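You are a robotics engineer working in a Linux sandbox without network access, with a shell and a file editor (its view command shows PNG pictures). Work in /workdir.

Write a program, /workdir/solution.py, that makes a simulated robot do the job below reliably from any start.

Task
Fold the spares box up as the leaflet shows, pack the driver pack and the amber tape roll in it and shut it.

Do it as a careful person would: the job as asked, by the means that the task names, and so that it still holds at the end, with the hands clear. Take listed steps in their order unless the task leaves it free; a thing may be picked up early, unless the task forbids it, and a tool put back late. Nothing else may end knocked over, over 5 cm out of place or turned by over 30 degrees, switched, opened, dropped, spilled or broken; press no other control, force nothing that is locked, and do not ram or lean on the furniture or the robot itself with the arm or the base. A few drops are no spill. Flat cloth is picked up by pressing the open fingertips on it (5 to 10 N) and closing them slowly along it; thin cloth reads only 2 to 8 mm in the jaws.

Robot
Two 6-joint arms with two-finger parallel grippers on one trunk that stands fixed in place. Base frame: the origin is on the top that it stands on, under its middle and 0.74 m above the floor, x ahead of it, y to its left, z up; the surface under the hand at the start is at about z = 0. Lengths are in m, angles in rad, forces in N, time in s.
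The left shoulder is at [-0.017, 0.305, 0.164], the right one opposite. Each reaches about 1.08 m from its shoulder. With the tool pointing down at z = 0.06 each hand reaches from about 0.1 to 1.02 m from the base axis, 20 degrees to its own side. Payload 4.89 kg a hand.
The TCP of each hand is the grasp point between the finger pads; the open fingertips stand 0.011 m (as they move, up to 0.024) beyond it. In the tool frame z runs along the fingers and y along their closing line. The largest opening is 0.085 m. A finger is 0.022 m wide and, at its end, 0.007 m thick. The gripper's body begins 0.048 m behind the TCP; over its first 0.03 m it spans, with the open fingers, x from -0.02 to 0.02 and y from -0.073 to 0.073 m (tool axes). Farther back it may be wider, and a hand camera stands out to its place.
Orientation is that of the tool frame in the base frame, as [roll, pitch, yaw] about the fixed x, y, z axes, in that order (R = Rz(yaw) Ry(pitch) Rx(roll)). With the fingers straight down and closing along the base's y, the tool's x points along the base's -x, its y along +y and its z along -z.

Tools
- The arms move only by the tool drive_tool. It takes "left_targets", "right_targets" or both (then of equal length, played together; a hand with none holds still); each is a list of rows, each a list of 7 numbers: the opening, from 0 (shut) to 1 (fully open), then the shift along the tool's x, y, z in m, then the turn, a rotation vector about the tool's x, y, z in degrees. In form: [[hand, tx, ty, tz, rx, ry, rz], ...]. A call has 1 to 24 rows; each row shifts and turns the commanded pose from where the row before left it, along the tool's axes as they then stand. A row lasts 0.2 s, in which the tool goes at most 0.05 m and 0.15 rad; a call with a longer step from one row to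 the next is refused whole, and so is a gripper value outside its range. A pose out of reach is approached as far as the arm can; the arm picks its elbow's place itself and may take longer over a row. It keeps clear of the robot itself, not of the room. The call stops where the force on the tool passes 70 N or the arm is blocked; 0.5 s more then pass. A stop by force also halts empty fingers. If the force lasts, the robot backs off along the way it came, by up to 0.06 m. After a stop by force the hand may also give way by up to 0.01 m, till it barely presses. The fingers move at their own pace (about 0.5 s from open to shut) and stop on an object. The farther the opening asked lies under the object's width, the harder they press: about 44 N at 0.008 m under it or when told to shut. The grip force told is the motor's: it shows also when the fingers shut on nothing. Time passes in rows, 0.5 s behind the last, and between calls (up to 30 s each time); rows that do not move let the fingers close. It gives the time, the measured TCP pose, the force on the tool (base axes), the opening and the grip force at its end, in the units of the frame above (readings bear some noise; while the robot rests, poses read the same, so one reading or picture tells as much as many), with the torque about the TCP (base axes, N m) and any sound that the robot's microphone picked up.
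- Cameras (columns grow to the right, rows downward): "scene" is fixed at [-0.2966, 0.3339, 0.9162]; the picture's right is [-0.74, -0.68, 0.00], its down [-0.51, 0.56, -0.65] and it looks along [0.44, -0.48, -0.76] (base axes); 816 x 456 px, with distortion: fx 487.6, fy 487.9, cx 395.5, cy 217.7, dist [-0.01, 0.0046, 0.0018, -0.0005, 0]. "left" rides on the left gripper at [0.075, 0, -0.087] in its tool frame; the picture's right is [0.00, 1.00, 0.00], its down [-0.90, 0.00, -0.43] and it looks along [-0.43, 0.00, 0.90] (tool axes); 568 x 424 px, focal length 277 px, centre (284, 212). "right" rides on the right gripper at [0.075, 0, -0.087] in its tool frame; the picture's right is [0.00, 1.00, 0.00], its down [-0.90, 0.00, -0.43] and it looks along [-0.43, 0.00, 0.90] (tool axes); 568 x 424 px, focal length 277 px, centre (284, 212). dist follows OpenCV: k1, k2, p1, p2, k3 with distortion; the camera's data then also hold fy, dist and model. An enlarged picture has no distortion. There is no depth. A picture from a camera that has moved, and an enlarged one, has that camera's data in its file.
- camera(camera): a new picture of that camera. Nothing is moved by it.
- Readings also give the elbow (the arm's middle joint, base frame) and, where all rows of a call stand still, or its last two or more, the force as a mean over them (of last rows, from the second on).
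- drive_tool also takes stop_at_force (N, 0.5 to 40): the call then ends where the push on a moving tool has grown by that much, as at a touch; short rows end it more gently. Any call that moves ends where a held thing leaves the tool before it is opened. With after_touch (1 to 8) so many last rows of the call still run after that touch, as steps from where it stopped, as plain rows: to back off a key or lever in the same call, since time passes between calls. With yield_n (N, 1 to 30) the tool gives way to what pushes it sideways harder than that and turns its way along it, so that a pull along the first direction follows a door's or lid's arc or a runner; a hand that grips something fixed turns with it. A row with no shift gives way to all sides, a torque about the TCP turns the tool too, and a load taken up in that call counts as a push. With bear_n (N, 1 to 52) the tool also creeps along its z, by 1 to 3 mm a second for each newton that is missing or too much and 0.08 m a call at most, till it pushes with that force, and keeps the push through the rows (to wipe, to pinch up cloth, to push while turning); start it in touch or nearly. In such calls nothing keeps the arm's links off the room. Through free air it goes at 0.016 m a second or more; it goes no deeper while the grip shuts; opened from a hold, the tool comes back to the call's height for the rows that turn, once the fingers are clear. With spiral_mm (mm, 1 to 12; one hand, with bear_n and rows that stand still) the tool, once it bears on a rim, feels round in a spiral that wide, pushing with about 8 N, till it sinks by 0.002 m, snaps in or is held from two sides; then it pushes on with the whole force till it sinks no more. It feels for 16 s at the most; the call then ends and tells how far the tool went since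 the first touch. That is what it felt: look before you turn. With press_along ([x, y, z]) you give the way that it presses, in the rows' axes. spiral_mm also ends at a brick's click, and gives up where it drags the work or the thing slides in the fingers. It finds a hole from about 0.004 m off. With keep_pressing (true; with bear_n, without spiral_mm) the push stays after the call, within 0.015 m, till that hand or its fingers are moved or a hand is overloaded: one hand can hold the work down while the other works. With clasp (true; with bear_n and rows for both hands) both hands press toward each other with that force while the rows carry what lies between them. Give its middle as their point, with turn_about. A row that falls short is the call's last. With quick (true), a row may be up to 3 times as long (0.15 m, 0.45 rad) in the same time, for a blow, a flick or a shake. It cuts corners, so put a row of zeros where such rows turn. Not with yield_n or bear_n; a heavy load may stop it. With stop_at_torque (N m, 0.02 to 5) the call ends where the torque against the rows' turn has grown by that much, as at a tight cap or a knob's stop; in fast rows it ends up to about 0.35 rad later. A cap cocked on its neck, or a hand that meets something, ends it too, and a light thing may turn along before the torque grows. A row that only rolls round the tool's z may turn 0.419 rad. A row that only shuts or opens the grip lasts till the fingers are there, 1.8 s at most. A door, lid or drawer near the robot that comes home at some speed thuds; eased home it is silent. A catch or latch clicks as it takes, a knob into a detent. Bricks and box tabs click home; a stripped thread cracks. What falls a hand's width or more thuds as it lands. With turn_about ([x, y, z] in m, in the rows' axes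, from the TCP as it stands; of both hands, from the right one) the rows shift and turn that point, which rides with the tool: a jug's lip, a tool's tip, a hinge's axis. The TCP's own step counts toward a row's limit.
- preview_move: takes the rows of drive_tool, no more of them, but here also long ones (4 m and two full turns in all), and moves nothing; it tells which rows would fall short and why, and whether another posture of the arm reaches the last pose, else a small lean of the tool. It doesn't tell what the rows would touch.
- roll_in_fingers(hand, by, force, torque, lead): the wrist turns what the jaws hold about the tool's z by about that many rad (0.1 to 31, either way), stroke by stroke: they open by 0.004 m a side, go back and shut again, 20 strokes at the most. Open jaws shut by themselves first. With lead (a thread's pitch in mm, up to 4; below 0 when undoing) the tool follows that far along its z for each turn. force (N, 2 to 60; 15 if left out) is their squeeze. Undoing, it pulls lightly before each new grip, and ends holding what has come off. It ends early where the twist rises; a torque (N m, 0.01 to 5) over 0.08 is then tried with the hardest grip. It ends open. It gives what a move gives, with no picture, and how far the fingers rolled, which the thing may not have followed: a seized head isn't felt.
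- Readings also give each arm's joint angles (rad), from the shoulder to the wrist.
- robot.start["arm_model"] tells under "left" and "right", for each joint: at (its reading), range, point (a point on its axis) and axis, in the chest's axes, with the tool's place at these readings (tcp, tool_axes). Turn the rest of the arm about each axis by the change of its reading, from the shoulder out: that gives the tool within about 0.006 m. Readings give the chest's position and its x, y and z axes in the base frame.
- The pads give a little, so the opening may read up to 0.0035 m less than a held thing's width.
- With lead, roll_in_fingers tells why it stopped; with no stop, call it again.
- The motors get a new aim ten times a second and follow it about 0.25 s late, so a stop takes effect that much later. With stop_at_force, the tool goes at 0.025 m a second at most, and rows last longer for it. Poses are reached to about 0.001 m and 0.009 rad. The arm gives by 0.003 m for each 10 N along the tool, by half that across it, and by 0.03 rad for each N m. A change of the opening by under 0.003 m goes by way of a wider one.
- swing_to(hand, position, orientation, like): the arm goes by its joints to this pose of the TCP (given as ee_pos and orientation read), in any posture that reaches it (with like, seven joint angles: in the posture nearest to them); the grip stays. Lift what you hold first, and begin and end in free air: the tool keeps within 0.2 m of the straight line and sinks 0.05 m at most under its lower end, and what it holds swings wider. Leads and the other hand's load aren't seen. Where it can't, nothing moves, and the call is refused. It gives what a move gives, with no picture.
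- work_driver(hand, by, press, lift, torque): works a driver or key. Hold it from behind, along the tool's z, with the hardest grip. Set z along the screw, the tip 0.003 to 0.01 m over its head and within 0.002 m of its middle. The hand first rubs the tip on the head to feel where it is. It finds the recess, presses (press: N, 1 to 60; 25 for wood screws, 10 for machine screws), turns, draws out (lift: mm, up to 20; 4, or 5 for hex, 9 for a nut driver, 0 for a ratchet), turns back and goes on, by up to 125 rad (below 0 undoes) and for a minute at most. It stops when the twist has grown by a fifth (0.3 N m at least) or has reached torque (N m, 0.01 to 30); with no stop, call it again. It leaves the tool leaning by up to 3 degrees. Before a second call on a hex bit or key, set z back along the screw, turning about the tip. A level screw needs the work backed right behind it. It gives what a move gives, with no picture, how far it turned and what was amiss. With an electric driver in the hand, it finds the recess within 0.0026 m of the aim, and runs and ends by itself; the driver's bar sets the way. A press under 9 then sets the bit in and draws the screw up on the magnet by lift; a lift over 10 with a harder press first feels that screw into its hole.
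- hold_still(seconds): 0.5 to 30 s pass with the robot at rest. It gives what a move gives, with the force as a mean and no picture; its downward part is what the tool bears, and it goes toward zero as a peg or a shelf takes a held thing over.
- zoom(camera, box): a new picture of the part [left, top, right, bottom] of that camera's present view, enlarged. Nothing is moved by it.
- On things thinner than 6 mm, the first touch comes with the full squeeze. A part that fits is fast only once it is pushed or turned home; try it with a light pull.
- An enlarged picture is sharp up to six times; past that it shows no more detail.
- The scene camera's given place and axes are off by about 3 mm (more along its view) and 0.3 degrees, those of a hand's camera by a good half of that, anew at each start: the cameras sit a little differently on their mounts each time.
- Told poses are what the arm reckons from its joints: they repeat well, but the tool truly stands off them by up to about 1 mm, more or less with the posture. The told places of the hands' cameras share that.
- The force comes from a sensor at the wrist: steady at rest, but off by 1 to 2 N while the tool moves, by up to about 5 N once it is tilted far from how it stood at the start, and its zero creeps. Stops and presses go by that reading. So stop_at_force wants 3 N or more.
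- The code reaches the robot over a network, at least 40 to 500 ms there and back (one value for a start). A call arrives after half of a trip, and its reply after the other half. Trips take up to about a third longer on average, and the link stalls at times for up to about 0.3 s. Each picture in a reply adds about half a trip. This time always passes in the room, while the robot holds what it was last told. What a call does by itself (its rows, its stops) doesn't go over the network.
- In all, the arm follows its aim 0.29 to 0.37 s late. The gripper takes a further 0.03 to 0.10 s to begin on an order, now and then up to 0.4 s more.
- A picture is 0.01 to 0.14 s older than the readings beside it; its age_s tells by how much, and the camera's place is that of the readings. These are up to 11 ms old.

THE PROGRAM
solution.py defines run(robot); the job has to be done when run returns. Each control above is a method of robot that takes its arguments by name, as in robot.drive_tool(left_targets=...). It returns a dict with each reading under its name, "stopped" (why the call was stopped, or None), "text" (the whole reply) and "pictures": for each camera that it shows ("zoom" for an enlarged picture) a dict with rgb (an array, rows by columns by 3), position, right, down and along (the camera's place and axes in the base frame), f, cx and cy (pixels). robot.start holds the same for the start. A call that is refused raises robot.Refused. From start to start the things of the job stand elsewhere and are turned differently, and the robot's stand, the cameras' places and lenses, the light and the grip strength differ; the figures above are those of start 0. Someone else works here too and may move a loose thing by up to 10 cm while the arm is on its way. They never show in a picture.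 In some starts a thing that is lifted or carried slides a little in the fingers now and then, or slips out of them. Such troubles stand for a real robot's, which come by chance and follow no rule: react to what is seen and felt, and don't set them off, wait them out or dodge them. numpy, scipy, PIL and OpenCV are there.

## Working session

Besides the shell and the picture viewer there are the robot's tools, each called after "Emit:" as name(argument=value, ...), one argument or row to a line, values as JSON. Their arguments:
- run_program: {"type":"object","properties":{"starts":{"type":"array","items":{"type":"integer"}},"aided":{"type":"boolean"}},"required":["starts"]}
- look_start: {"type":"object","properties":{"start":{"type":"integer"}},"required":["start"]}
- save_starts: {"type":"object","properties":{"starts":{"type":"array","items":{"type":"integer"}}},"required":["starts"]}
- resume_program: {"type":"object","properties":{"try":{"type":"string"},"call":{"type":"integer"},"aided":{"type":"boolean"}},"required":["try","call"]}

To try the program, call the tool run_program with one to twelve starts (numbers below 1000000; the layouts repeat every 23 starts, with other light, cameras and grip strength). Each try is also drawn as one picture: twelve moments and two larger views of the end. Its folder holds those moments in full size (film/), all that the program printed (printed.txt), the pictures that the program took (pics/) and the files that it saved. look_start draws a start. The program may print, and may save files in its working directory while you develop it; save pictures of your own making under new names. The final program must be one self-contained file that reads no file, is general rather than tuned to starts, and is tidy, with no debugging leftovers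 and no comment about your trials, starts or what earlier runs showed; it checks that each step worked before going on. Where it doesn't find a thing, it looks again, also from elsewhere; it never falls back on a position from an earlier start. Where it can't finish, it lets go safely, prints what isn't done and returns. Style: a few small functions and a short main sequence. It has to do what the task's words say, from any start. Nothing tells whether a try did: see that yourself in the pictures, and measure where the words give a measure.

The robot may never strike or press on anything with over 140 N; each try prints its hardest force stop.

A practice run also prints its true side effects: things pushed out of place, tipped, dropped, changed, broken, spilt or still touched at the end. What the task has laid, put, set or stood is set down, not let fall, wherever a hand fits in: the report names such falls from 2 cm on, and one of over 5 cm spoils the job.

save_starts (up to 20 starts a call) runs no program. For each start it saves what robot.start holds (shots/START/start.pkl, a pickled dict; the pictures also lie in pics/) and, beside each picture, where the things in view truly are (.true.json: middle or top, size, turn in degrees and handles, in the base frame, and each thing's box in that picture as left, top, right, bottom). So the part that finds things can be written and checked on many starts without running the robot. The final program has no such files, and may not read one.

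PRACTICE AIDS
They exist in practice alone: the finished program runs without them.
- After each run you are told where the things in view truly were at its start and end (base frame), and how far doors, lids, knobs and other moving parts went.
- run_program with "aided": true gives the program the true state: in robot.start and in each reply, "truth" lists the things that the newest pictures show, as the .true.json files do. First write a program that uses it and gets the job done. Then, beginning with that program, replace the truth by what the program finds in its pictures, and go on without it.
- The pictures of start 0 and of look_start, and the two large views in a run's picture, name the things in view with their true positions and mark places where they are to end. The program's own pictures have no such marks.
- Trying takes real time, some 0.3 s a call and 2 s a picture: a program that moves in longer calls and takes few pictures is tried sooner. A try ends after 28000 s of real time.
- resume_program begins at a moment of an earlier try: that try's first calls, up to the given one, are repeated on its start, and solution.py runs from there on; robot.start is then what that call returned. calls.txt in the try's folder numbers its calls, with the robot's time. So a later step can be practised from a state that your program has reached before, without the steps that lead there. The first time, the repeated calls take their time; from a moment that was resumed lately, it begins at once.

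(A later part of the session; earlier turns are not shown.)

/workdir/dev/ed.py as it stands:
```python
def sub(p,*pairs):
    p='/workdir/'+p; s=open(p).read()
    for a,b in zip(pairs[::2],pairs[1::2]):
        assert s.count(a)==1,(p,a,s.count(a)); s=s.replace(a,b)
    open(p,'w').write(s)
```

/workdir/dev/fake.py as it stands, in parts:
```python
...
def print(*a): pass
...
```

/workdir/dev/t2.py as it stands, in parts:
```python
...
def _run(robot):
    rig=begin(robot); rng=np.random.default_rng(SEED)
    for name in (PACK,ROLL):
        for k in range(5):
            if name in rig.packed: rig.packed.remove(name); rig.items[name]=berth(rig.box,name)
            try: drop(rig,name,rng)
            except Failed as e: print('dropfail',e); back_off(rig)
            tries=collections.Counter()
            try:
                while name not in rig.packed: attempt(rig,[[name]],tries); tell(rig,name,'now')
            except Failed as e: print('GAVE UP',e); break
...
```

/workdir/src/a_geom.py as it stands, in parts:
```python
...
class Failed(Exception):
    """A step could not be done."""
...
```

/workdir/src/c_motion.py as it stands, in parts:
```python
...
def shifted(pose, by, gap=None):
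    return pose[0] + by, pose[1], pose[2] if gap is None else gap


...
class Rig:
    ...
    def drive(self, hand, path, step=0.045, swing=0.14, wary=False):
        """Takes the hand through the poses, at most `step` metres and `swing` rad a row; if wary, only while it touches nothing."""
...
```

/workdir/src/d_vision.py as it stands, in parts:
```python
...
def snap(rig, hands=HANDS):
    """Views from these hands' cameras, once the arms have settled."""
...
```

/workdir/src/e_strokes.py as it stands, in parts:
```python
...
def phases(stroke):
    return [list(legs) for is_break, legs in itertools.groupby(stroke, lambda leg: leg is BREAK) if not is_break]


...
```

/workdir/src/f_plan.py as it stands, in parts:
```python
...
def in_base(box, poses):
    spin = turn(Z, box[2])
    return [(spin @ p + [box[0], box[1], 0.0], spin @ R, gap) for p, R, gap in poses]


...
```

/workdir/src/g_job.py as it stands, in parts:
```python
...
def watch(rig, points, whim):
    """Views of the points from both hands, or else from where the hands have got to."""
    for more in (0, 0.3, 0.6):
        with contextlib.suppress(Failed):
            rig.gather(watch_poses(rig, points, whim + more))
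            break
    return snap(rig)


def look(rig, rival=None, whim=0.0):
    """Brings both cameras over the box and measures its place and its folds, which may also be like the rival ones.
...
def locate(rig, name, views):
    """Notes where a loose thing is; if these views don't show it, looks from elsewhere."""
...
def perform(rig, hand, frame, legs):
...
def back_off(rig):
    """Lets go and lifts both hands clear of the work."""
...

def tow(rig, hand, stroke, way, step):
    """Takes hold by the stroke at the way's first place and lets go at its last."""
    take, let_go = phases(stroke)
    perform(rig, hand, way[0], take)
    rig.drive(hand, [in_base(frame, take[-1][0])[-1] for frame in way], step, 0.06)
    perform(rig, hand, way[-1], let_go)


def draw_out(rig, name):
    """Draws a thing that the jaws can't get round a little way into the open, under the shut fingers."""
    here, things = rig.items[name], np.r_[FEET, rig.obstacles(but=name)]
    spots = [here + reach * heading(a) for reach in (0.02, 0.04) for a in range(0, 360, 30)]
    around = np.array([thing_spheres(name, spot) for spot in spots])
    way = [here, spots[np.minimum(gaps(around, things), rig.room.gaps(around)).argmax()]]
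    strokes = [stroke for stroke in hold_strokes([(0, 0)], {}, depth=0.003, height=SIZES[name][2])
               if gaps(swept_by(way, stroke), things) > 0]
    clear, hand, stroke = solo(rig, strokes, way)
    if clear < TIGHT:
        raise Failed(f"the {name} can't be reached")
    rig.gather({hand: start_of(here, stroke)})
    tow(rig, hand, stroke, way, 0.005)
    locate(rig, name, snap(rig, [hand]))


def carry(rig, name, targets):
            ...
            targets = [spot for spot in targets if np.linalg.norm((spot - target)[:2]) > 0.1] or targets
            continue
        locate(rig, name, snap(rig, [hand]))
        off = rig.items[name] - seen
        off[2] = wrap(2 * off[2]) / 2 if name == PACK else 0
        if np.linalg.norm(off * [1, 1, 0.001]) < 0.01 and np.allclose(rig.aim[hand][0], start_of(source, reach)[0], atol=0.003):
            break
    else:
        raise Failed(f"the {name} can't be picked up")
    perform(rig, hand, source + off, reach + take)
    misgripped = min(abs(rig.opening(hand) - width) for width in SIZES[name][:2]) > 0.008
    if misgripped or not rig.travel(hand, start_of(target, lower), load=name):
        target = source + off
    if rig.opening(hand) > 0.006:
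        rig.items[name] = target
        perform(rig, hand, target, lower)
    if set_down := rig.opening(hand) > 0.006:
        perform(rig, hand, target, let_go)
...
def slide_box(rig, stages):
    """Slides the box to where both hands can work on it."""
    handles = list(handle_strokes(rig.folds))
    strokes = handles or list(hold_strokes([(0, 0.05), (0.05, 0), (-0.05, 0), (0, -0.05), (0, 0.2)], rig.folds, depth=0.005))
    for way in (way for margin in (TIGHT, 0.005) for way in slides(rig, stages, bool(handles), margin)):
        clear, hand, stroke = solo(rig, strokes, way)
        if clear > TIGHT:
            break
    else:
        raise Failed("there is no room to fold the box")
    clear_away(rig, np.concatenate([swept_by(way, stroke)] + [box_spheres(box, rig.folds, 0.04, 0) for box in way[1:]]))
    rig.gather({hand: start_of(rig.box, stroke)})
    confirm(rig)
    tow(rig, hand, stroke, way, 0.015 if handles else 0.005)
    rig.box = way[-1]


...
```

```bash
cd /workdir/dev && python3 - <<'E'
from ed import sub
sub('src/g_job.py','''def tow(rig, hand, stroke, way, step):
    """Takes hold by the stroke at the way's first place and lets go at its last."""
    take, let_go = phases(stroke)
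    perform(rig, hand, way[0], take)
    rig.drive(hand, [in_base(frame, take[-1][0])[-1] for frame in way], step, 0.06)
    perform(rig, hand, way[-1], let_go)


def draw_out(rig, name):
    """Draws a thing that the jaws can't get round a little way into the open, under the shut fingers."""
''','''def draw_out(rig, name):
    """Feels for the top of a thing that the jaws can't get round, and draws it into the open, or over if it stands up."""
''','''    tow(rig, hand, stroke, way, 0.005)
    locate(rig, name, snap(rig, [hand]))
''','''    with contextlib.suppress(Failed):
        rig.drive(hand, in_base(here, stroke[1][0]), 0.004, wary=True)
    bearing = shifted(rig.aim[hand], -0.003 * Z)
    rig.drive(hand, [bearing, shifted(bearing, way[1] - here)], 0.005)
    back_off(rig)
    locate(rig, name, snap(rig, [hand]))
''','''    tow(rig, hand, stroke, way, 0.015 if handles else 0.005)
''','''    take, let_go = phases(stroke)
    perform(rig, hand, way[0], take)
    rig.drive(hand, [in_base(box, take[-1][0])[-1] for box in way], 0.015 if handles else 0.005, 0.06)
    perform(rig, hand, way[-1], let_go)
''','''            draw_out(rig, name)
            return False
''','''            return draw_out(rig, name)
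''','''        raise Failed(f"the {name} can't be picked up")
''','''        return draw_out(rig, name)
''')
sub('dev/t2.py','''            except Failed as e: print('dropfail',e); back_off(rig)''','''            except (Failed,TypeError) as e: print('dropfail',e); back_off(rig)''')
E
cd .. && cat dev/spy.py | head -120; dev/b spy state res t2
```

```text
# ---- spying wrappers: log estimates against the truth (if aided) and keep the pictures
import traceback
TAG=['survey']
def fmt(a,b,m=360):
    d=turn(Z,-b[2])[:2,:2]@(a-b)[:2]*1000
    return '%.1f,%.1f,%.1f'%(*d,(a[2]-b[2]+m/2)%m-m/2)
def spy(robot):
    d,c=robot.drive_tool,robot.camera
    def drive_tool(**k):
        r=d(**k)
        if (r['stopped'] and 'left the tool' not in r['stopped']) or 'heard' in r['text'] or 'out of reach' in r['text']:
            h=list(k)[0][:-8]; print('    !',f"t={r['t']:.0f}",h, (r['stopped'] or '')[:70], *[l[:90] for l in r['text'].split('\n') if 'heard' in l or 'out of reach' in l], np.array(r[h+'_ee_pos']) if r['stopped'] else '')
        return r
    def camera(camera):
        rep=note(c(camera=camera)); rig=RIGS[-1]; out=dict(rep['pictures'][camera])
        out['rgb']=cv2.imencode('.png',out['rgb'])[1]; out['cam']=camera; out['tag']=TAG[0]
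        out['reading']={k:v for k,v in rig.reading.items() if k not in ('pictures','text','truth')}; out['truth']={k:dict(v) for k,v in TRUTH.items()}; out['folds']=dict(rig.folds); out['box']=rig.box
        out['offsets']={h:o.copy() for h,o in rig.offsets.items()}; out['leaflet']=rig.room.leaflet; out['items']=dict(rig.items)
        pickle.dump(out,open(f'p{NSHOT[0]:03d}.pkl','wb')); NSHOT[0]+=1
        return rep
    robot.drive_tool=drive_tool; robot.camera=camera
def wrapped(name,before=None,after=None):
    f=globals()[name]
    def g(*a,**k):
        if before: before(*a,**k)
        try: r=f(*a,**k)
        except Failed as e:
            if not getattr(e,'told',0): print('  FAILED in',name,':',str(e)[:60]); e.told=1
            raise
        if after: after(r,*a,**k)
        return r
    globals()[name]=g
def after_look(views,rig,*s):
    out=f"   <t={rig.reading['t']:.0f} p{NSHOT[0]-1} {rig.box[0]:.3f},{rig.box[1]:.3f},{rig.box[2]:.0f} n={len(views)} a={agreement(views,rig.box,rig.folds):.2f}>"
    T=true_folds()
    if 'spares box' in TRUTH: out+=' e='+fmt(rig.box,true_box())
    else: T=rig.folds
    out+=' '+' '.join(f"{SHORT[k]}={v:.0f}/{rig.folds.get(k,0):.0f}" for k,v in T.items() if abs(v-LASTF.get(k,0))>2.5 or abs(v-rig.folds.get(k,0))>(25 if 'ear' in k else 8))
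    LASTF.update({k:v for k,v in T.items() if abs(v-LASTF.get(k,0))>2.5}); print(out)
def after_locate(_,rig,name,views):
    t=TRUTH.get(name); print(f'   <{name[-4:]} p{NSHOT[0]-1}>',np.round(rig.items[name],3), fmt(rig.items[name],np.array([*t['centre'][:2],t['yaw']]),180) if t else '')
def after_survey(_,rig):
    L=true_leaflet(); r=rig.room; print('leaflet',r.leaflet,fmt(r.leaflet,L) if L is not None and r.leaflet is not None else L,'walls',np.array(r.walls),'x',MAP[r.to_edge>0][:,0].min().round(3),MAP[r.to_edge>0][:,0].max().round(3),'clutter',(r.to_clutter==0).sum(),'off',*(1000*o for o in rig.offsets.values()))
    pickle.dump((r.__dict__,rig.box,rig.items,rig.offsets),open('room.pkl','wb'))
def tag(t): TAG[0]=t; print('#',t)
_init=Rig.__init__
def init(s,robot): spy(robot); _init(s,robot); RIGS.append(s); note(robot.start)
Rig.__init__=init
wrapped('look',None,after_look); wrapped('locate',None,after_locate); wrapped('survey',None,after_survey)
wrapped('fold',lambda rig,step:tag(step)); wrapped('slide_box',lambda *a:tag('slide'),lambda _,rig,s:print('   <goal>',rig.box.round(3)))
wrapped('carry',lambda rig,name,t:tag('carry '+name),lambda ok,*a: ok or print('  lost')); wrapped('confirm')
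_run=run
def run(robot):
    try: _run(robot)
    except Exception: print(traceback.format_exc()[-900:])
    print('end t',RIGS[-1].reading['t'],'cpu',round(time.process_time()))
def after_plan(r,rig,name,source,targets):
    if r and TAG[0].startswith('carry'): print('   <plan>',r[0],np.round(r[2],3),np.round(r[3],3),'lean',round(np.degrees(np.arccos(-r[1][0][0][0][1][2,2]))))
wrapped('plan_carry',None,after_plan)
_travel=Rig.travel
def travel(rig,hand,goal,load=None):
    ok=_travel(rig,hand,goal,load)
    if load and not (ok and rig.opening(hand)>0.03): print('  carried',ok,round(rig.opening(hand),4))
    return ok
Rig.travel=travel
```

Emit:
resume_program(
  try="107_start48",
  call=357,
  aided=true,
)

```text
start 48: the program ran to its end; ended at 1227 s after 254 calls; force stops 0; side effects: driver pack was let fall 4 cm into its place; picture: runs/110_start48/film.png
truly, at the start (base frame, m): spares box middle [0.153, -0.072, 0.002], turned 175.0 degrees; driver pack middle [0.117, 0.243, 0.009], turned 83.0 degrees; spares box inside top [0.153, -0.074, 0.003], turned 175.0 degrees; amber tape roll middle [0.315, 0.097, 0.008], turned -173.0 degrees; box leaflet middle [0.545, -0.065, 0.133], turned -89.0 degrees; spares box left back ear middle [0.255, -0.189, 0.002], turned to 0.0 degrees (shut 90.0, open 0.0); spares box left side middle [0.264, -0.082, 0.002], turned to 0.0 degrees (shut 90.0, open 0.0); spares box left lid wing middle [0.235, -0.293, 0.002], turned to 0.0 degrees (shut 90.0, open 0.0); spares box left front ear middle [0.274, 0.025, 0.002], turned to -0.0 degrees (shut 90.0, open 0.0)
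truly, at the end (base frame, m): spares box middle [0.326, 0.094, 0.002], turned 179.0 degrees; driver pack middle [0.372, 0.143, 0.039], turned 97.0 degrees; spares box inside top [0.326, 0.093, 0.003], turned 179.0 degrees; amber tape roll middle [0.341, 0.186, 0.026], turned -2.0 degrees; spares box wall top middle [0.326, 0.173, 0.053], turned to 89.4 degrees (shut 90.0, open 0.0); spares box inner wall middle [0.326, 0.169, 0.027], turned to 89.8 degrees (shut 90.0, open 0.0); spares box right side middle [0.239, 0.095, 0.027], turned to 89.2 degrees (shut 90.0, open 0.0); spares box front wall middle [0.326, 0.176, 0.027], turned to 89.4 degrees (shut 90.0, open 0.0); spares box right back ear middle [0.267, 0.017, 0.027], turned to 90.5 degrees (shut 90.0, open 0.0); spares box left side middle [0.413, 0.094, 0.027], turned to 89.3 degrees (shut 90.0, open 0.0); spares box left back ear middle [0.383, 0.014, 0.027], turned to 87.2 degrees (shut 90.0, open 0.0); spares box left front ear middle [0.384, 0.172, 0.027], turned to 89.6 degrees (shut 90.0, open 0.0); spares box back wall middle [0.325, -0.013, 0.006], turned to 10.0 degrees (shut 90.0, open 0.0); spares box right lid wing middle [0.243, -0.113, 0.041], turned to 92.6 degrees (shut 90.0, open 0.0); spares box left lid wing middle [0.406, -0.115, 0.041], turned to 90.7 degrees (shut 90.0, open 0.0); spares box lid middle [0.324, -0.113, 0.021], turned to -1.8 degrees (shut 90.0, open 0.0)
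truly, parts that move: spares box left back ear turns from 90 (shut) to 0 (open) degrees: 0 at the start, 0 to 87.3 on the way, 87.2 at the end; spares box left side turns from 90 (shut) to 0 (open) degrees: 0 at the start, 0 to 89.3 on the way, 89.3 at the end; spares box left lid wing turns from 90 (shut) to 0 (open) degrees: 0 at the start, 0 to 90.7 on the way, 90.7 at the end; spares box left front ear turns from 90 (shut) to 0 (open) degrees: -0 at the start, -0 to 89.6 on the way, 89.6 at the end; spares box right back ear turns from 90 (shut) to 0 (open) degrees: 90.7 at the start, 90.5 to 90.7 on the way, 90.5 at the end; spares box right lid wing turns from 90 (shut) to 0 (open) degrees: 92.7 at the start, 92.6 to 92.7 on the way, 92.6 at the end; spares box back wall turns from 90 (shut) to 0 (open) degrees: 8.9 at the start, 8.9 to 10.5 on the way, 10 at the end; spares box right side turns from 90 (shut) to 0 (open) degrees: 89.3 at the start, 89.2 to 89.3 on the way, 89.2 at the end
```

```bash
cd /workdir && grep -v "<t=\|<plan\|^#\|<>\|^Looking" runs/110_start48/log.txt | cut -c1-130 | uniq | head -150
```

```text
DROP driver pack [-75. -36.]
  TRUE fell pack [-65. -44.  39.] yaw -9 tilt 61 
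   <pack p1> [ 0.326  0.114 89.4  ] 12.1,-2.8,-89.6
   <pack p2> [ 0.385  0.109 91.4  ] -47.0,1.2,-87.6
   <pack p3> [0.348 0.116 2.4  ] -9.9,-5.2,3.4
   <pack p4> [  0.345   0.083 109.2  ] -7.5,27.9,-69.8
   <pack p5> [  0.35   0.1  147.6 ] -12.2,10.8,-31.4
   <pack p6> [  0.352   0.106 169.8  ] -14.1,4.8,-9.2
   <pack p7> [ 0.339  0.086 95.8  ] -1.4,25.0,-83.2
   <pack p8> [ 0.357  0.136 12.   ] -4.7,-5.5,5.0
  lost
  TRUE now pack [-66. -49.  38.] yaw 0 tilt 56 
   <pack p11> [0.37  0.133 5.2  ] -17.2,-0.9,-1.8
   <pack p12> [0.36 0.13 4.8 ] -6.9,0.9,-2.2
  FAILED in carry : the driver pack can't be reached
  TRUE now pack [-66. -49.  38.] yaw 0 tilt 56 
   <pack p15> [  0.363   0.106 116.8  ] -7.0,25.0,-70.2
   <pack p16> [  0.364   0.12  -12.   ] -9.7,11.3,-19.0
   <pack p17> [  0.357   0.11  107.8  ] -1.5,20.3,-79.2
   <pack p18> [  0.364   0.12  161.4  ] -9.7,11.3,-25.6
   <pack p19> [ 0.354  0.111 97.6  ] 1.3,19.0,-89.4
   <pack p20> [  0.361   0.116 -29.2  ] -6.2,14.9,-36.2
  FAILED in carry : the driver pack can't be reached
  TRUE now pack [-66. -49.  38.] yaw 0 tilt 56 
   <pack p23> [0.357 0.131 4.8  ] -4.1,-0.5,-2.2
    ! t=896 left stopped in row 23 (left hand): the force on the tool changed by as muc [0.3531 0.1272 0.0498]
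   <pack p24> [  0.398   0.14  195.4  ] -7.8,-6.3,17.4
  lost
  TRUE now pack [-66. -50.  38.] yaw 0 tilt 57 
   <pack p27> [ 0.396  0.122 -2.   ] -6.4,11.8,0.0
    ! t=925 left stopped in row 11 (left hand): the force on the tool changed by as muc [0.3961 0.1215 0.097 ]
   <pack p28> [ 0.39   0.141 96.8  ] 1.8,-21.3,0.8
  lost
  TRUE now pack [-45. -50.  39.] yaw -83 tilt 90 
   <pack p31> [ 0.388  0.139 89.2  ] 0.0,-19.1,-6.8
    ! t=962 left stopped in row 6 (left hand): the force on the tool changed by as much [0.3885 0.1389 0.0269]
  FAILED in carry : the left arm was held up (stopped in row 6 (left hand): the 
  TRUE now pack [-45. -50.  39.] yaw -83 tilt 90 
   <pack p34> [ 0.389  0.137 91.4  ] -2.1,-19.9,-4.6
    ! t=985 left stopped in row 6 (left hand): the force on the tool changed by as much [0.389  0.1368 0.0268]
  FAILED in carry : the left arm was held up (stopped in row 6 (left hand): the 
  TRUE now pack [-45. -50.  39.] yaw -83 tilt 90 
   <pack p37> [ 0.388  0.137 91.2  ] -2.0,-18.9,-4.8
    ! t=1012 left stopped in row 6 (left hand): the force on the tool changed by as much [0.3881 0.1374 0.0268]
  FAILED in carry : the left arm was held up (stopped in row 6 (left hand): the 
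  TRUE now pack [-45. -50.  39.] yaw -83 tilt 90 
   <pack p40> [  0.39    0.137 -88.8  ] -2.2,-20.9,-4.8
    ! t=1035 left stopped in row 6 (left hand): the force on the tool changed by as much [0.39   0.1368 0.0271]
  FAILED in carry : the left arm was held up (stopped in row 6 (left hand): the 
  TRUE now pack [-45. -50.  39.] yaw -83 tilt 90 
GAVE UP 'driver pack' didn't work out
DROP amber tape roll [-27. -82.]
  TRUE fell roll [ -15. -107.   27.] yaw 161 tilt 90 
   <roll p52> [0.342 0.2   5.6  ] 0.2,5.4,25.6
   <roll p53> [ 0.331  0.18  21.8  ] -3.3,-17.2,41.8
   <roll p54> [0.338 0.18  1.8  ] 3.3,-14.8,21.8
   <roll p55> [ 0.34   0.173 12.   ] -0.5,-13.0,14.0
  TRUE now roll [-13. -92.  26.] yaw 179 tilt 90 
  FAILED in carry : the amber tape roll can't be reached
  TRUE now roll [-13. -92.  26.] yaw 179 tilt 90 
  FAILED in carry : the amber tape roll can't be reached
  TRUE now roll [-13. -92.  26.] yaw 179 tilt 90 
  FAILED in carry : the amber tape roll can't be reached
  TRUE now roll [-13. -92.  26.] yaw 179 tilt 90 
  FAILED in carry : the amber tape roll can't be reached
  TRUE now roll [-13. -92.  26.] yaw 179 tilt 90 
  FAILED in carry : the amber tape roll can't be reached
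  TRUE now roll [-13. -92.  26.] yaw 179 tilt 90 
  FAILED in carry : the amber tape roll can't be reached
  TRUE now roll [-13. -92.  26.] yaw 179 tilt 90 
  FAILED in carry : the amber tape roll can't be reached
  TRUE now roll [-13. -92.  26.] yaw 179 tilt 90 
  FAILED in carry : the amber tape roll can't be reached
  TRUE now roll [-13. -92.  26.] yaw 179 tilt 90 
GAVE UP 'amber tape roll' didn't work out
end t 1226.9 cpu 111
```

```bash
cd /workdir && ls -d runs/*/ | wc -l; grep -l "^# shut" runs/*/log.txt | wc -l; grep -c "  lost\|carried" runs/*/log.txt | grep -v ":0"; cat dev/s
```

```text
163
44
runs/086_start5/log.txt:3
runs/087_start21/log.txt:1
runs/097_start12/log.txt:1
runs/097_start24/log.txt:1
runs/097_start3/log.txt:1
runs/107_start50/log.txt:3
runs/107_start53/log.txt:3
runs/107_start60/log.txt:1
runs/107_start61/log.txt:1
runs/107_start65/log.txt:1
runs/110_start48/log.txt:3
#!/usr/bin/env python3
"""compact summary of the newest run (or run number)"""
import sys,glob,re,os
D=glob.glob('/workdir/runs/*'); n=int(sys.argv[1]) if sys.argv[1:] else max(int(os.path.basename(d).split('_')[0]) for d in D)
for d in sorted(glob.glob(f'/workdir/runs/{n:03d}_*'),key=lambda d:int(d.split('start')[1])):
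    k=int(d.split('start')[1]); out=f'[{k}={k%23}]'; worst=0
    for l in open(d+'/log.txt'):
        l=l.strip()
        if l.startswith('# '): out+=' '+l[2:].replace('front ear','FE').replace('back ear','BE').replace('carry amber tape ','').replace('carry driver ','').replace('side','S').replace('wing','W')
        elif l.startswith('<t='):
            m=re.search(r'n=(\d+) a=([\d.]+)>(?: e=(\S+))?(.*)',l)
            if int(m[1])>2 or float(m[2])<0.94: out+=f'(n{m[1]} a{m[2]})'
            if m[3]: worst=max(worst,*[abs(float(x)) for x in m[3].split(',')[:2]])
            R={'S':(80,93),'FE':(78,92),'BE':(80,95),'W':(87,99),'FL':(64,92),'BK':(5,92)}
            for nm,a,b in re.findall(r'(\S+)=(-?\d+)/(-?\d+)',m[4]):
                lo,hi=R.get(nm.rstrip('+-'),(0,0)); a=int(a)
                if not(lo<=a<=hi) and not (nm[1]=='E' and -14<a<2) and not (nm,round(a/10)) in (('FR',3),('FR',9),('RIM',5),('RIM',9),('RIM',10),('IN',0),('IN',8),('IN',9),('LID',9),('LID',0)) and a!=0: out+=f'<{nm}={a}/{b}>'
        elif l.startswith('!'): out+=' cc' if 'click, click' in l else ' {'+re.sub(r'stopped in row \d+ \(\w+ hand\): |the force on the tool | hand out of reach.*can','',l[2:])[:70]+'}'
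        elif l.startswith('leaflet'): out+=' '+re.sub(r'\s+',' ',l.split('] ',1)[1] if l[8]=='[' else l).split(' off')[0]
        elif l.startswith(('<','Looking')): pass
        else: out+=' ['+l[:150]+']'
    print(out,f'err {worst}')
```

```bash
cd /workdir && for r in 086_start5 087_start21 097_start12 097_start24 097_start3 107_start50 107_start53 107_start60 107_start61 107_start65; do echo "== $r"; grep -B5 -A1 "  lost\|carried" runs/$r/log.txt | grep -v "<t=" | cut -c1-140; done; dev/b spy
```

```text
== 086_start5
{'driver pack': array([   0.361,    0.421, -133.   ]), 'amber tape roll': array([   0.521,    0.42 , -105.   ])}
# carry driver pack
   <plan> right [   0.361    0.421 -133.   ] [ 0.36 -0.46 47.  ] lean 15
   <pack p0> [ 0.358  0.419 48.   ] 3.5,-0.8,1.0
   <carried> False 0.046
   <pack p1> [ 0.36   0.421 47.6  ] 1.3,-1.5,-0.4
# carry driver pack
   <plan> right [ 0.36   0.421 47.6  ] [  0.36  -0.46 227.6 ] lean 15
   <pack p2> [ 0.36  0.42 48.  ] 2.1,-0.8,0.0
   <carried> False 0.046
   <pack p3> [ 0.361  0.42  48.   ] 1.3,-1.5,0.0
# carry driver pack
   <plan> right [ 0.361  0.42  48.   ] [  0.36  -0.46 228.  ] lean 15
   <pack p4> [ 0.361  0.421 47.6  ] 0.6,-2.2,-0.4
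   <carried> False 0.046
   <pack p5> [ 0.36   0.423 48.8  ] -0.1,-1.4,0.8
== 087_start21
   <plan> right [ 0.04 -0.62 60.  ] [  0.412   0.233 299.769] lean 30
# carry amber tape roll
   <plan> left [  0.24    0.421 120.   ] [ 0.56  0.34 18.8 ] lean 30
   <roll p88> [0.239 0.421 0.8  ] 1.0,0.1,-82.2
   <roll p91> [ 0.303  0.409 33.8  ] 0.9,1.1,-49.2
  lost
== 097_start12
   <pack p25> [ 0.229  0.584 -3.2  ] 0.2,-4.0,-0.2
# carry amber tape roll
   <plan> left [0.287 0.263 0.   ] [ 0.48  0.46 11.6 ] lean 0
   <roll p26> [ 0.286  0.263 15.4  ] -1.0,0.1,10.4
   <roll p27> [ 0.259  0.278 12.2  ] -1.0,0.2,3.2
  lost
# carry amber tape roll
== 097_start24
   <plan> right [ 0.117 -0.647 90.   ] [ 0.142 -0.104 -8.977] lean 15
# carry amber tape roll
   <plan> right [ 0.117 -0.647 90.   ] [ 0.142 -0.104 -8.977] lean 15
   <roll p96> [ 0.114 -0.65   2.   ] -1.3,-0.5,-24.0
   <roll p97> [ 0.097 -0.615  9.   ] -0.6,-0.8,-28.0
  lost
== 097_start3
   <plan> left [ 0.302  0.149 69.2  ] [  0.32   0.42 249.2 ] lean 15
   <pack p20> [ 0.312  0.152 60.8  ] 0.1,-2.2,-0.2
   <plan> left [ 0.312  0.152 60.8  ] [  0.32   0.42 249.2 ] lean 15
   <pack p21> [ 0.311  0.152 61.6  ] -0.4,-1.4,0.6
   <pack p22> [ 0.354  0.241 60.6  ] 1.0,-1.7,-0.4
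  lost
   <goal> [  0.281  -0.072 202.552]
== 107_start50
   <plan> left [ 0.     0.184 30.   ] [  0.35    0.    179.675] lean 15
# carry amber tape roll
   <plan> left [ 0.     0.184 30.   ] [  0.35    0.    179.675] lean 15
   <roll p74> [ 0.004  0.18  17.8  ] 0.8,0.6,-32.2
   <roll p75> [ 0.034  0.27  20.8  ] 0.0,2.8,-25.2
  lost
   <plan> left [ 0.035  0.268 60.   ] [  0.35    0.    179.675] lean 30
# carry amber tape roll
   <plan> left [ 0.035  0.268 60.   ] [  0.35    0.    179.675] lean 30
   <roll p78> [0.034 0.268 6.   ] -1.4,1.4,-40.0
    ! t=900 left stopped in row 17 (left hand): the held thing left the tool; the comma heard: thud [0.181  0.0543 0.1223]
  carried True 0.0
   <roll p79> [0.118 0.108 5.2  ] -6.4,-6.9,84.2
  lost
== 107_start53
   <plan> left [  0.562   0.382 158.8  ] [  0.62   0.34 158.8 ] lean 0
   <pack p62> [  0.58   0.4  213.  ] 0.9,-0.5,3.0
   <plan> left [  0.58   0.4  213.  ] [  0.62   0.34 158.8 ] lean 0
   <pack p63> [ 0.581  0.404 30.4  ] -2.0,-3.5,0.4
   <pack p64> [  0.508   0.394 209.8  ] -2.5,-4.3,-0.2
  lost
# carry driver pack
--
# carry driver pack
   <plan> left [ 0.339  0.424 30.4  ] [  0.335   0.205 318.715] lean 0
   <pack p91> [ 0.337  0.421 30.2  ] -1.5,-2.6,0.2
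    ! t=1053 left stopped in row 13 (left hand): the held thing left the tool; the comma heard: thud [0.3538 0.2814 0.1334]
  carried True 0.0
   <pack p92> [  0.359   0.344 186.2  ] -6.0,-5.0,6.2
  lost
== 107_start60
   <plan> left [ 0.32   0.509 77.4  ] [ 0.352 -0.119 44.961] lean 0
   <pack p72> [0.309 0.519 1.6  ] 2.3,-1.7,9.6
   <plan> left [0.309 0.519 1.6  ] [  0.352  -0.119 224.961] lean 0
   <pack p73> [ 0.31  0.52 -2.  ] 3.1,-0.6,6.0
   <pack p74> [ 0.311  0.518 -2.8  ] 4.2,-2.7,1.2
  lost
== 107_start61
   <plan> left [ 0.052  0.279 90.   ] [  0.335   0.002 125.709] lean 30
# carry amber tape roll
   <plan> left [ 0.052  0.279 90.   ] [  0.335   0.002 125.709] lean 30
   <roll p72> [ 0.052  0.274 14.   ] 1.3,-1.5,55.0
   <roll p73> [0.054 0.276 9.   ] -0.0,0.0,52.0
  lost
== 107_start65
   <plan> left [  0.551   0.396 165.8  ] [  0.32   0.44 165.8 ] lean 15
   <pack p46> [ 0.564  0.416 64.   ] -3.1,-4.9,1.0
   <plan> left [ 0.564  0.416 64.   ] [  0.32   0.44 165.8 ] lean 15
   <pack p47> [ 0.564  0.419 62.6  ] -0.4,-3.6,-0.4
   <pack p48> [ 0.634  0.354 62.4  ] 3.2,-4.0,-0.6
  lost
    ! t=648 left  heard: click, click 
```

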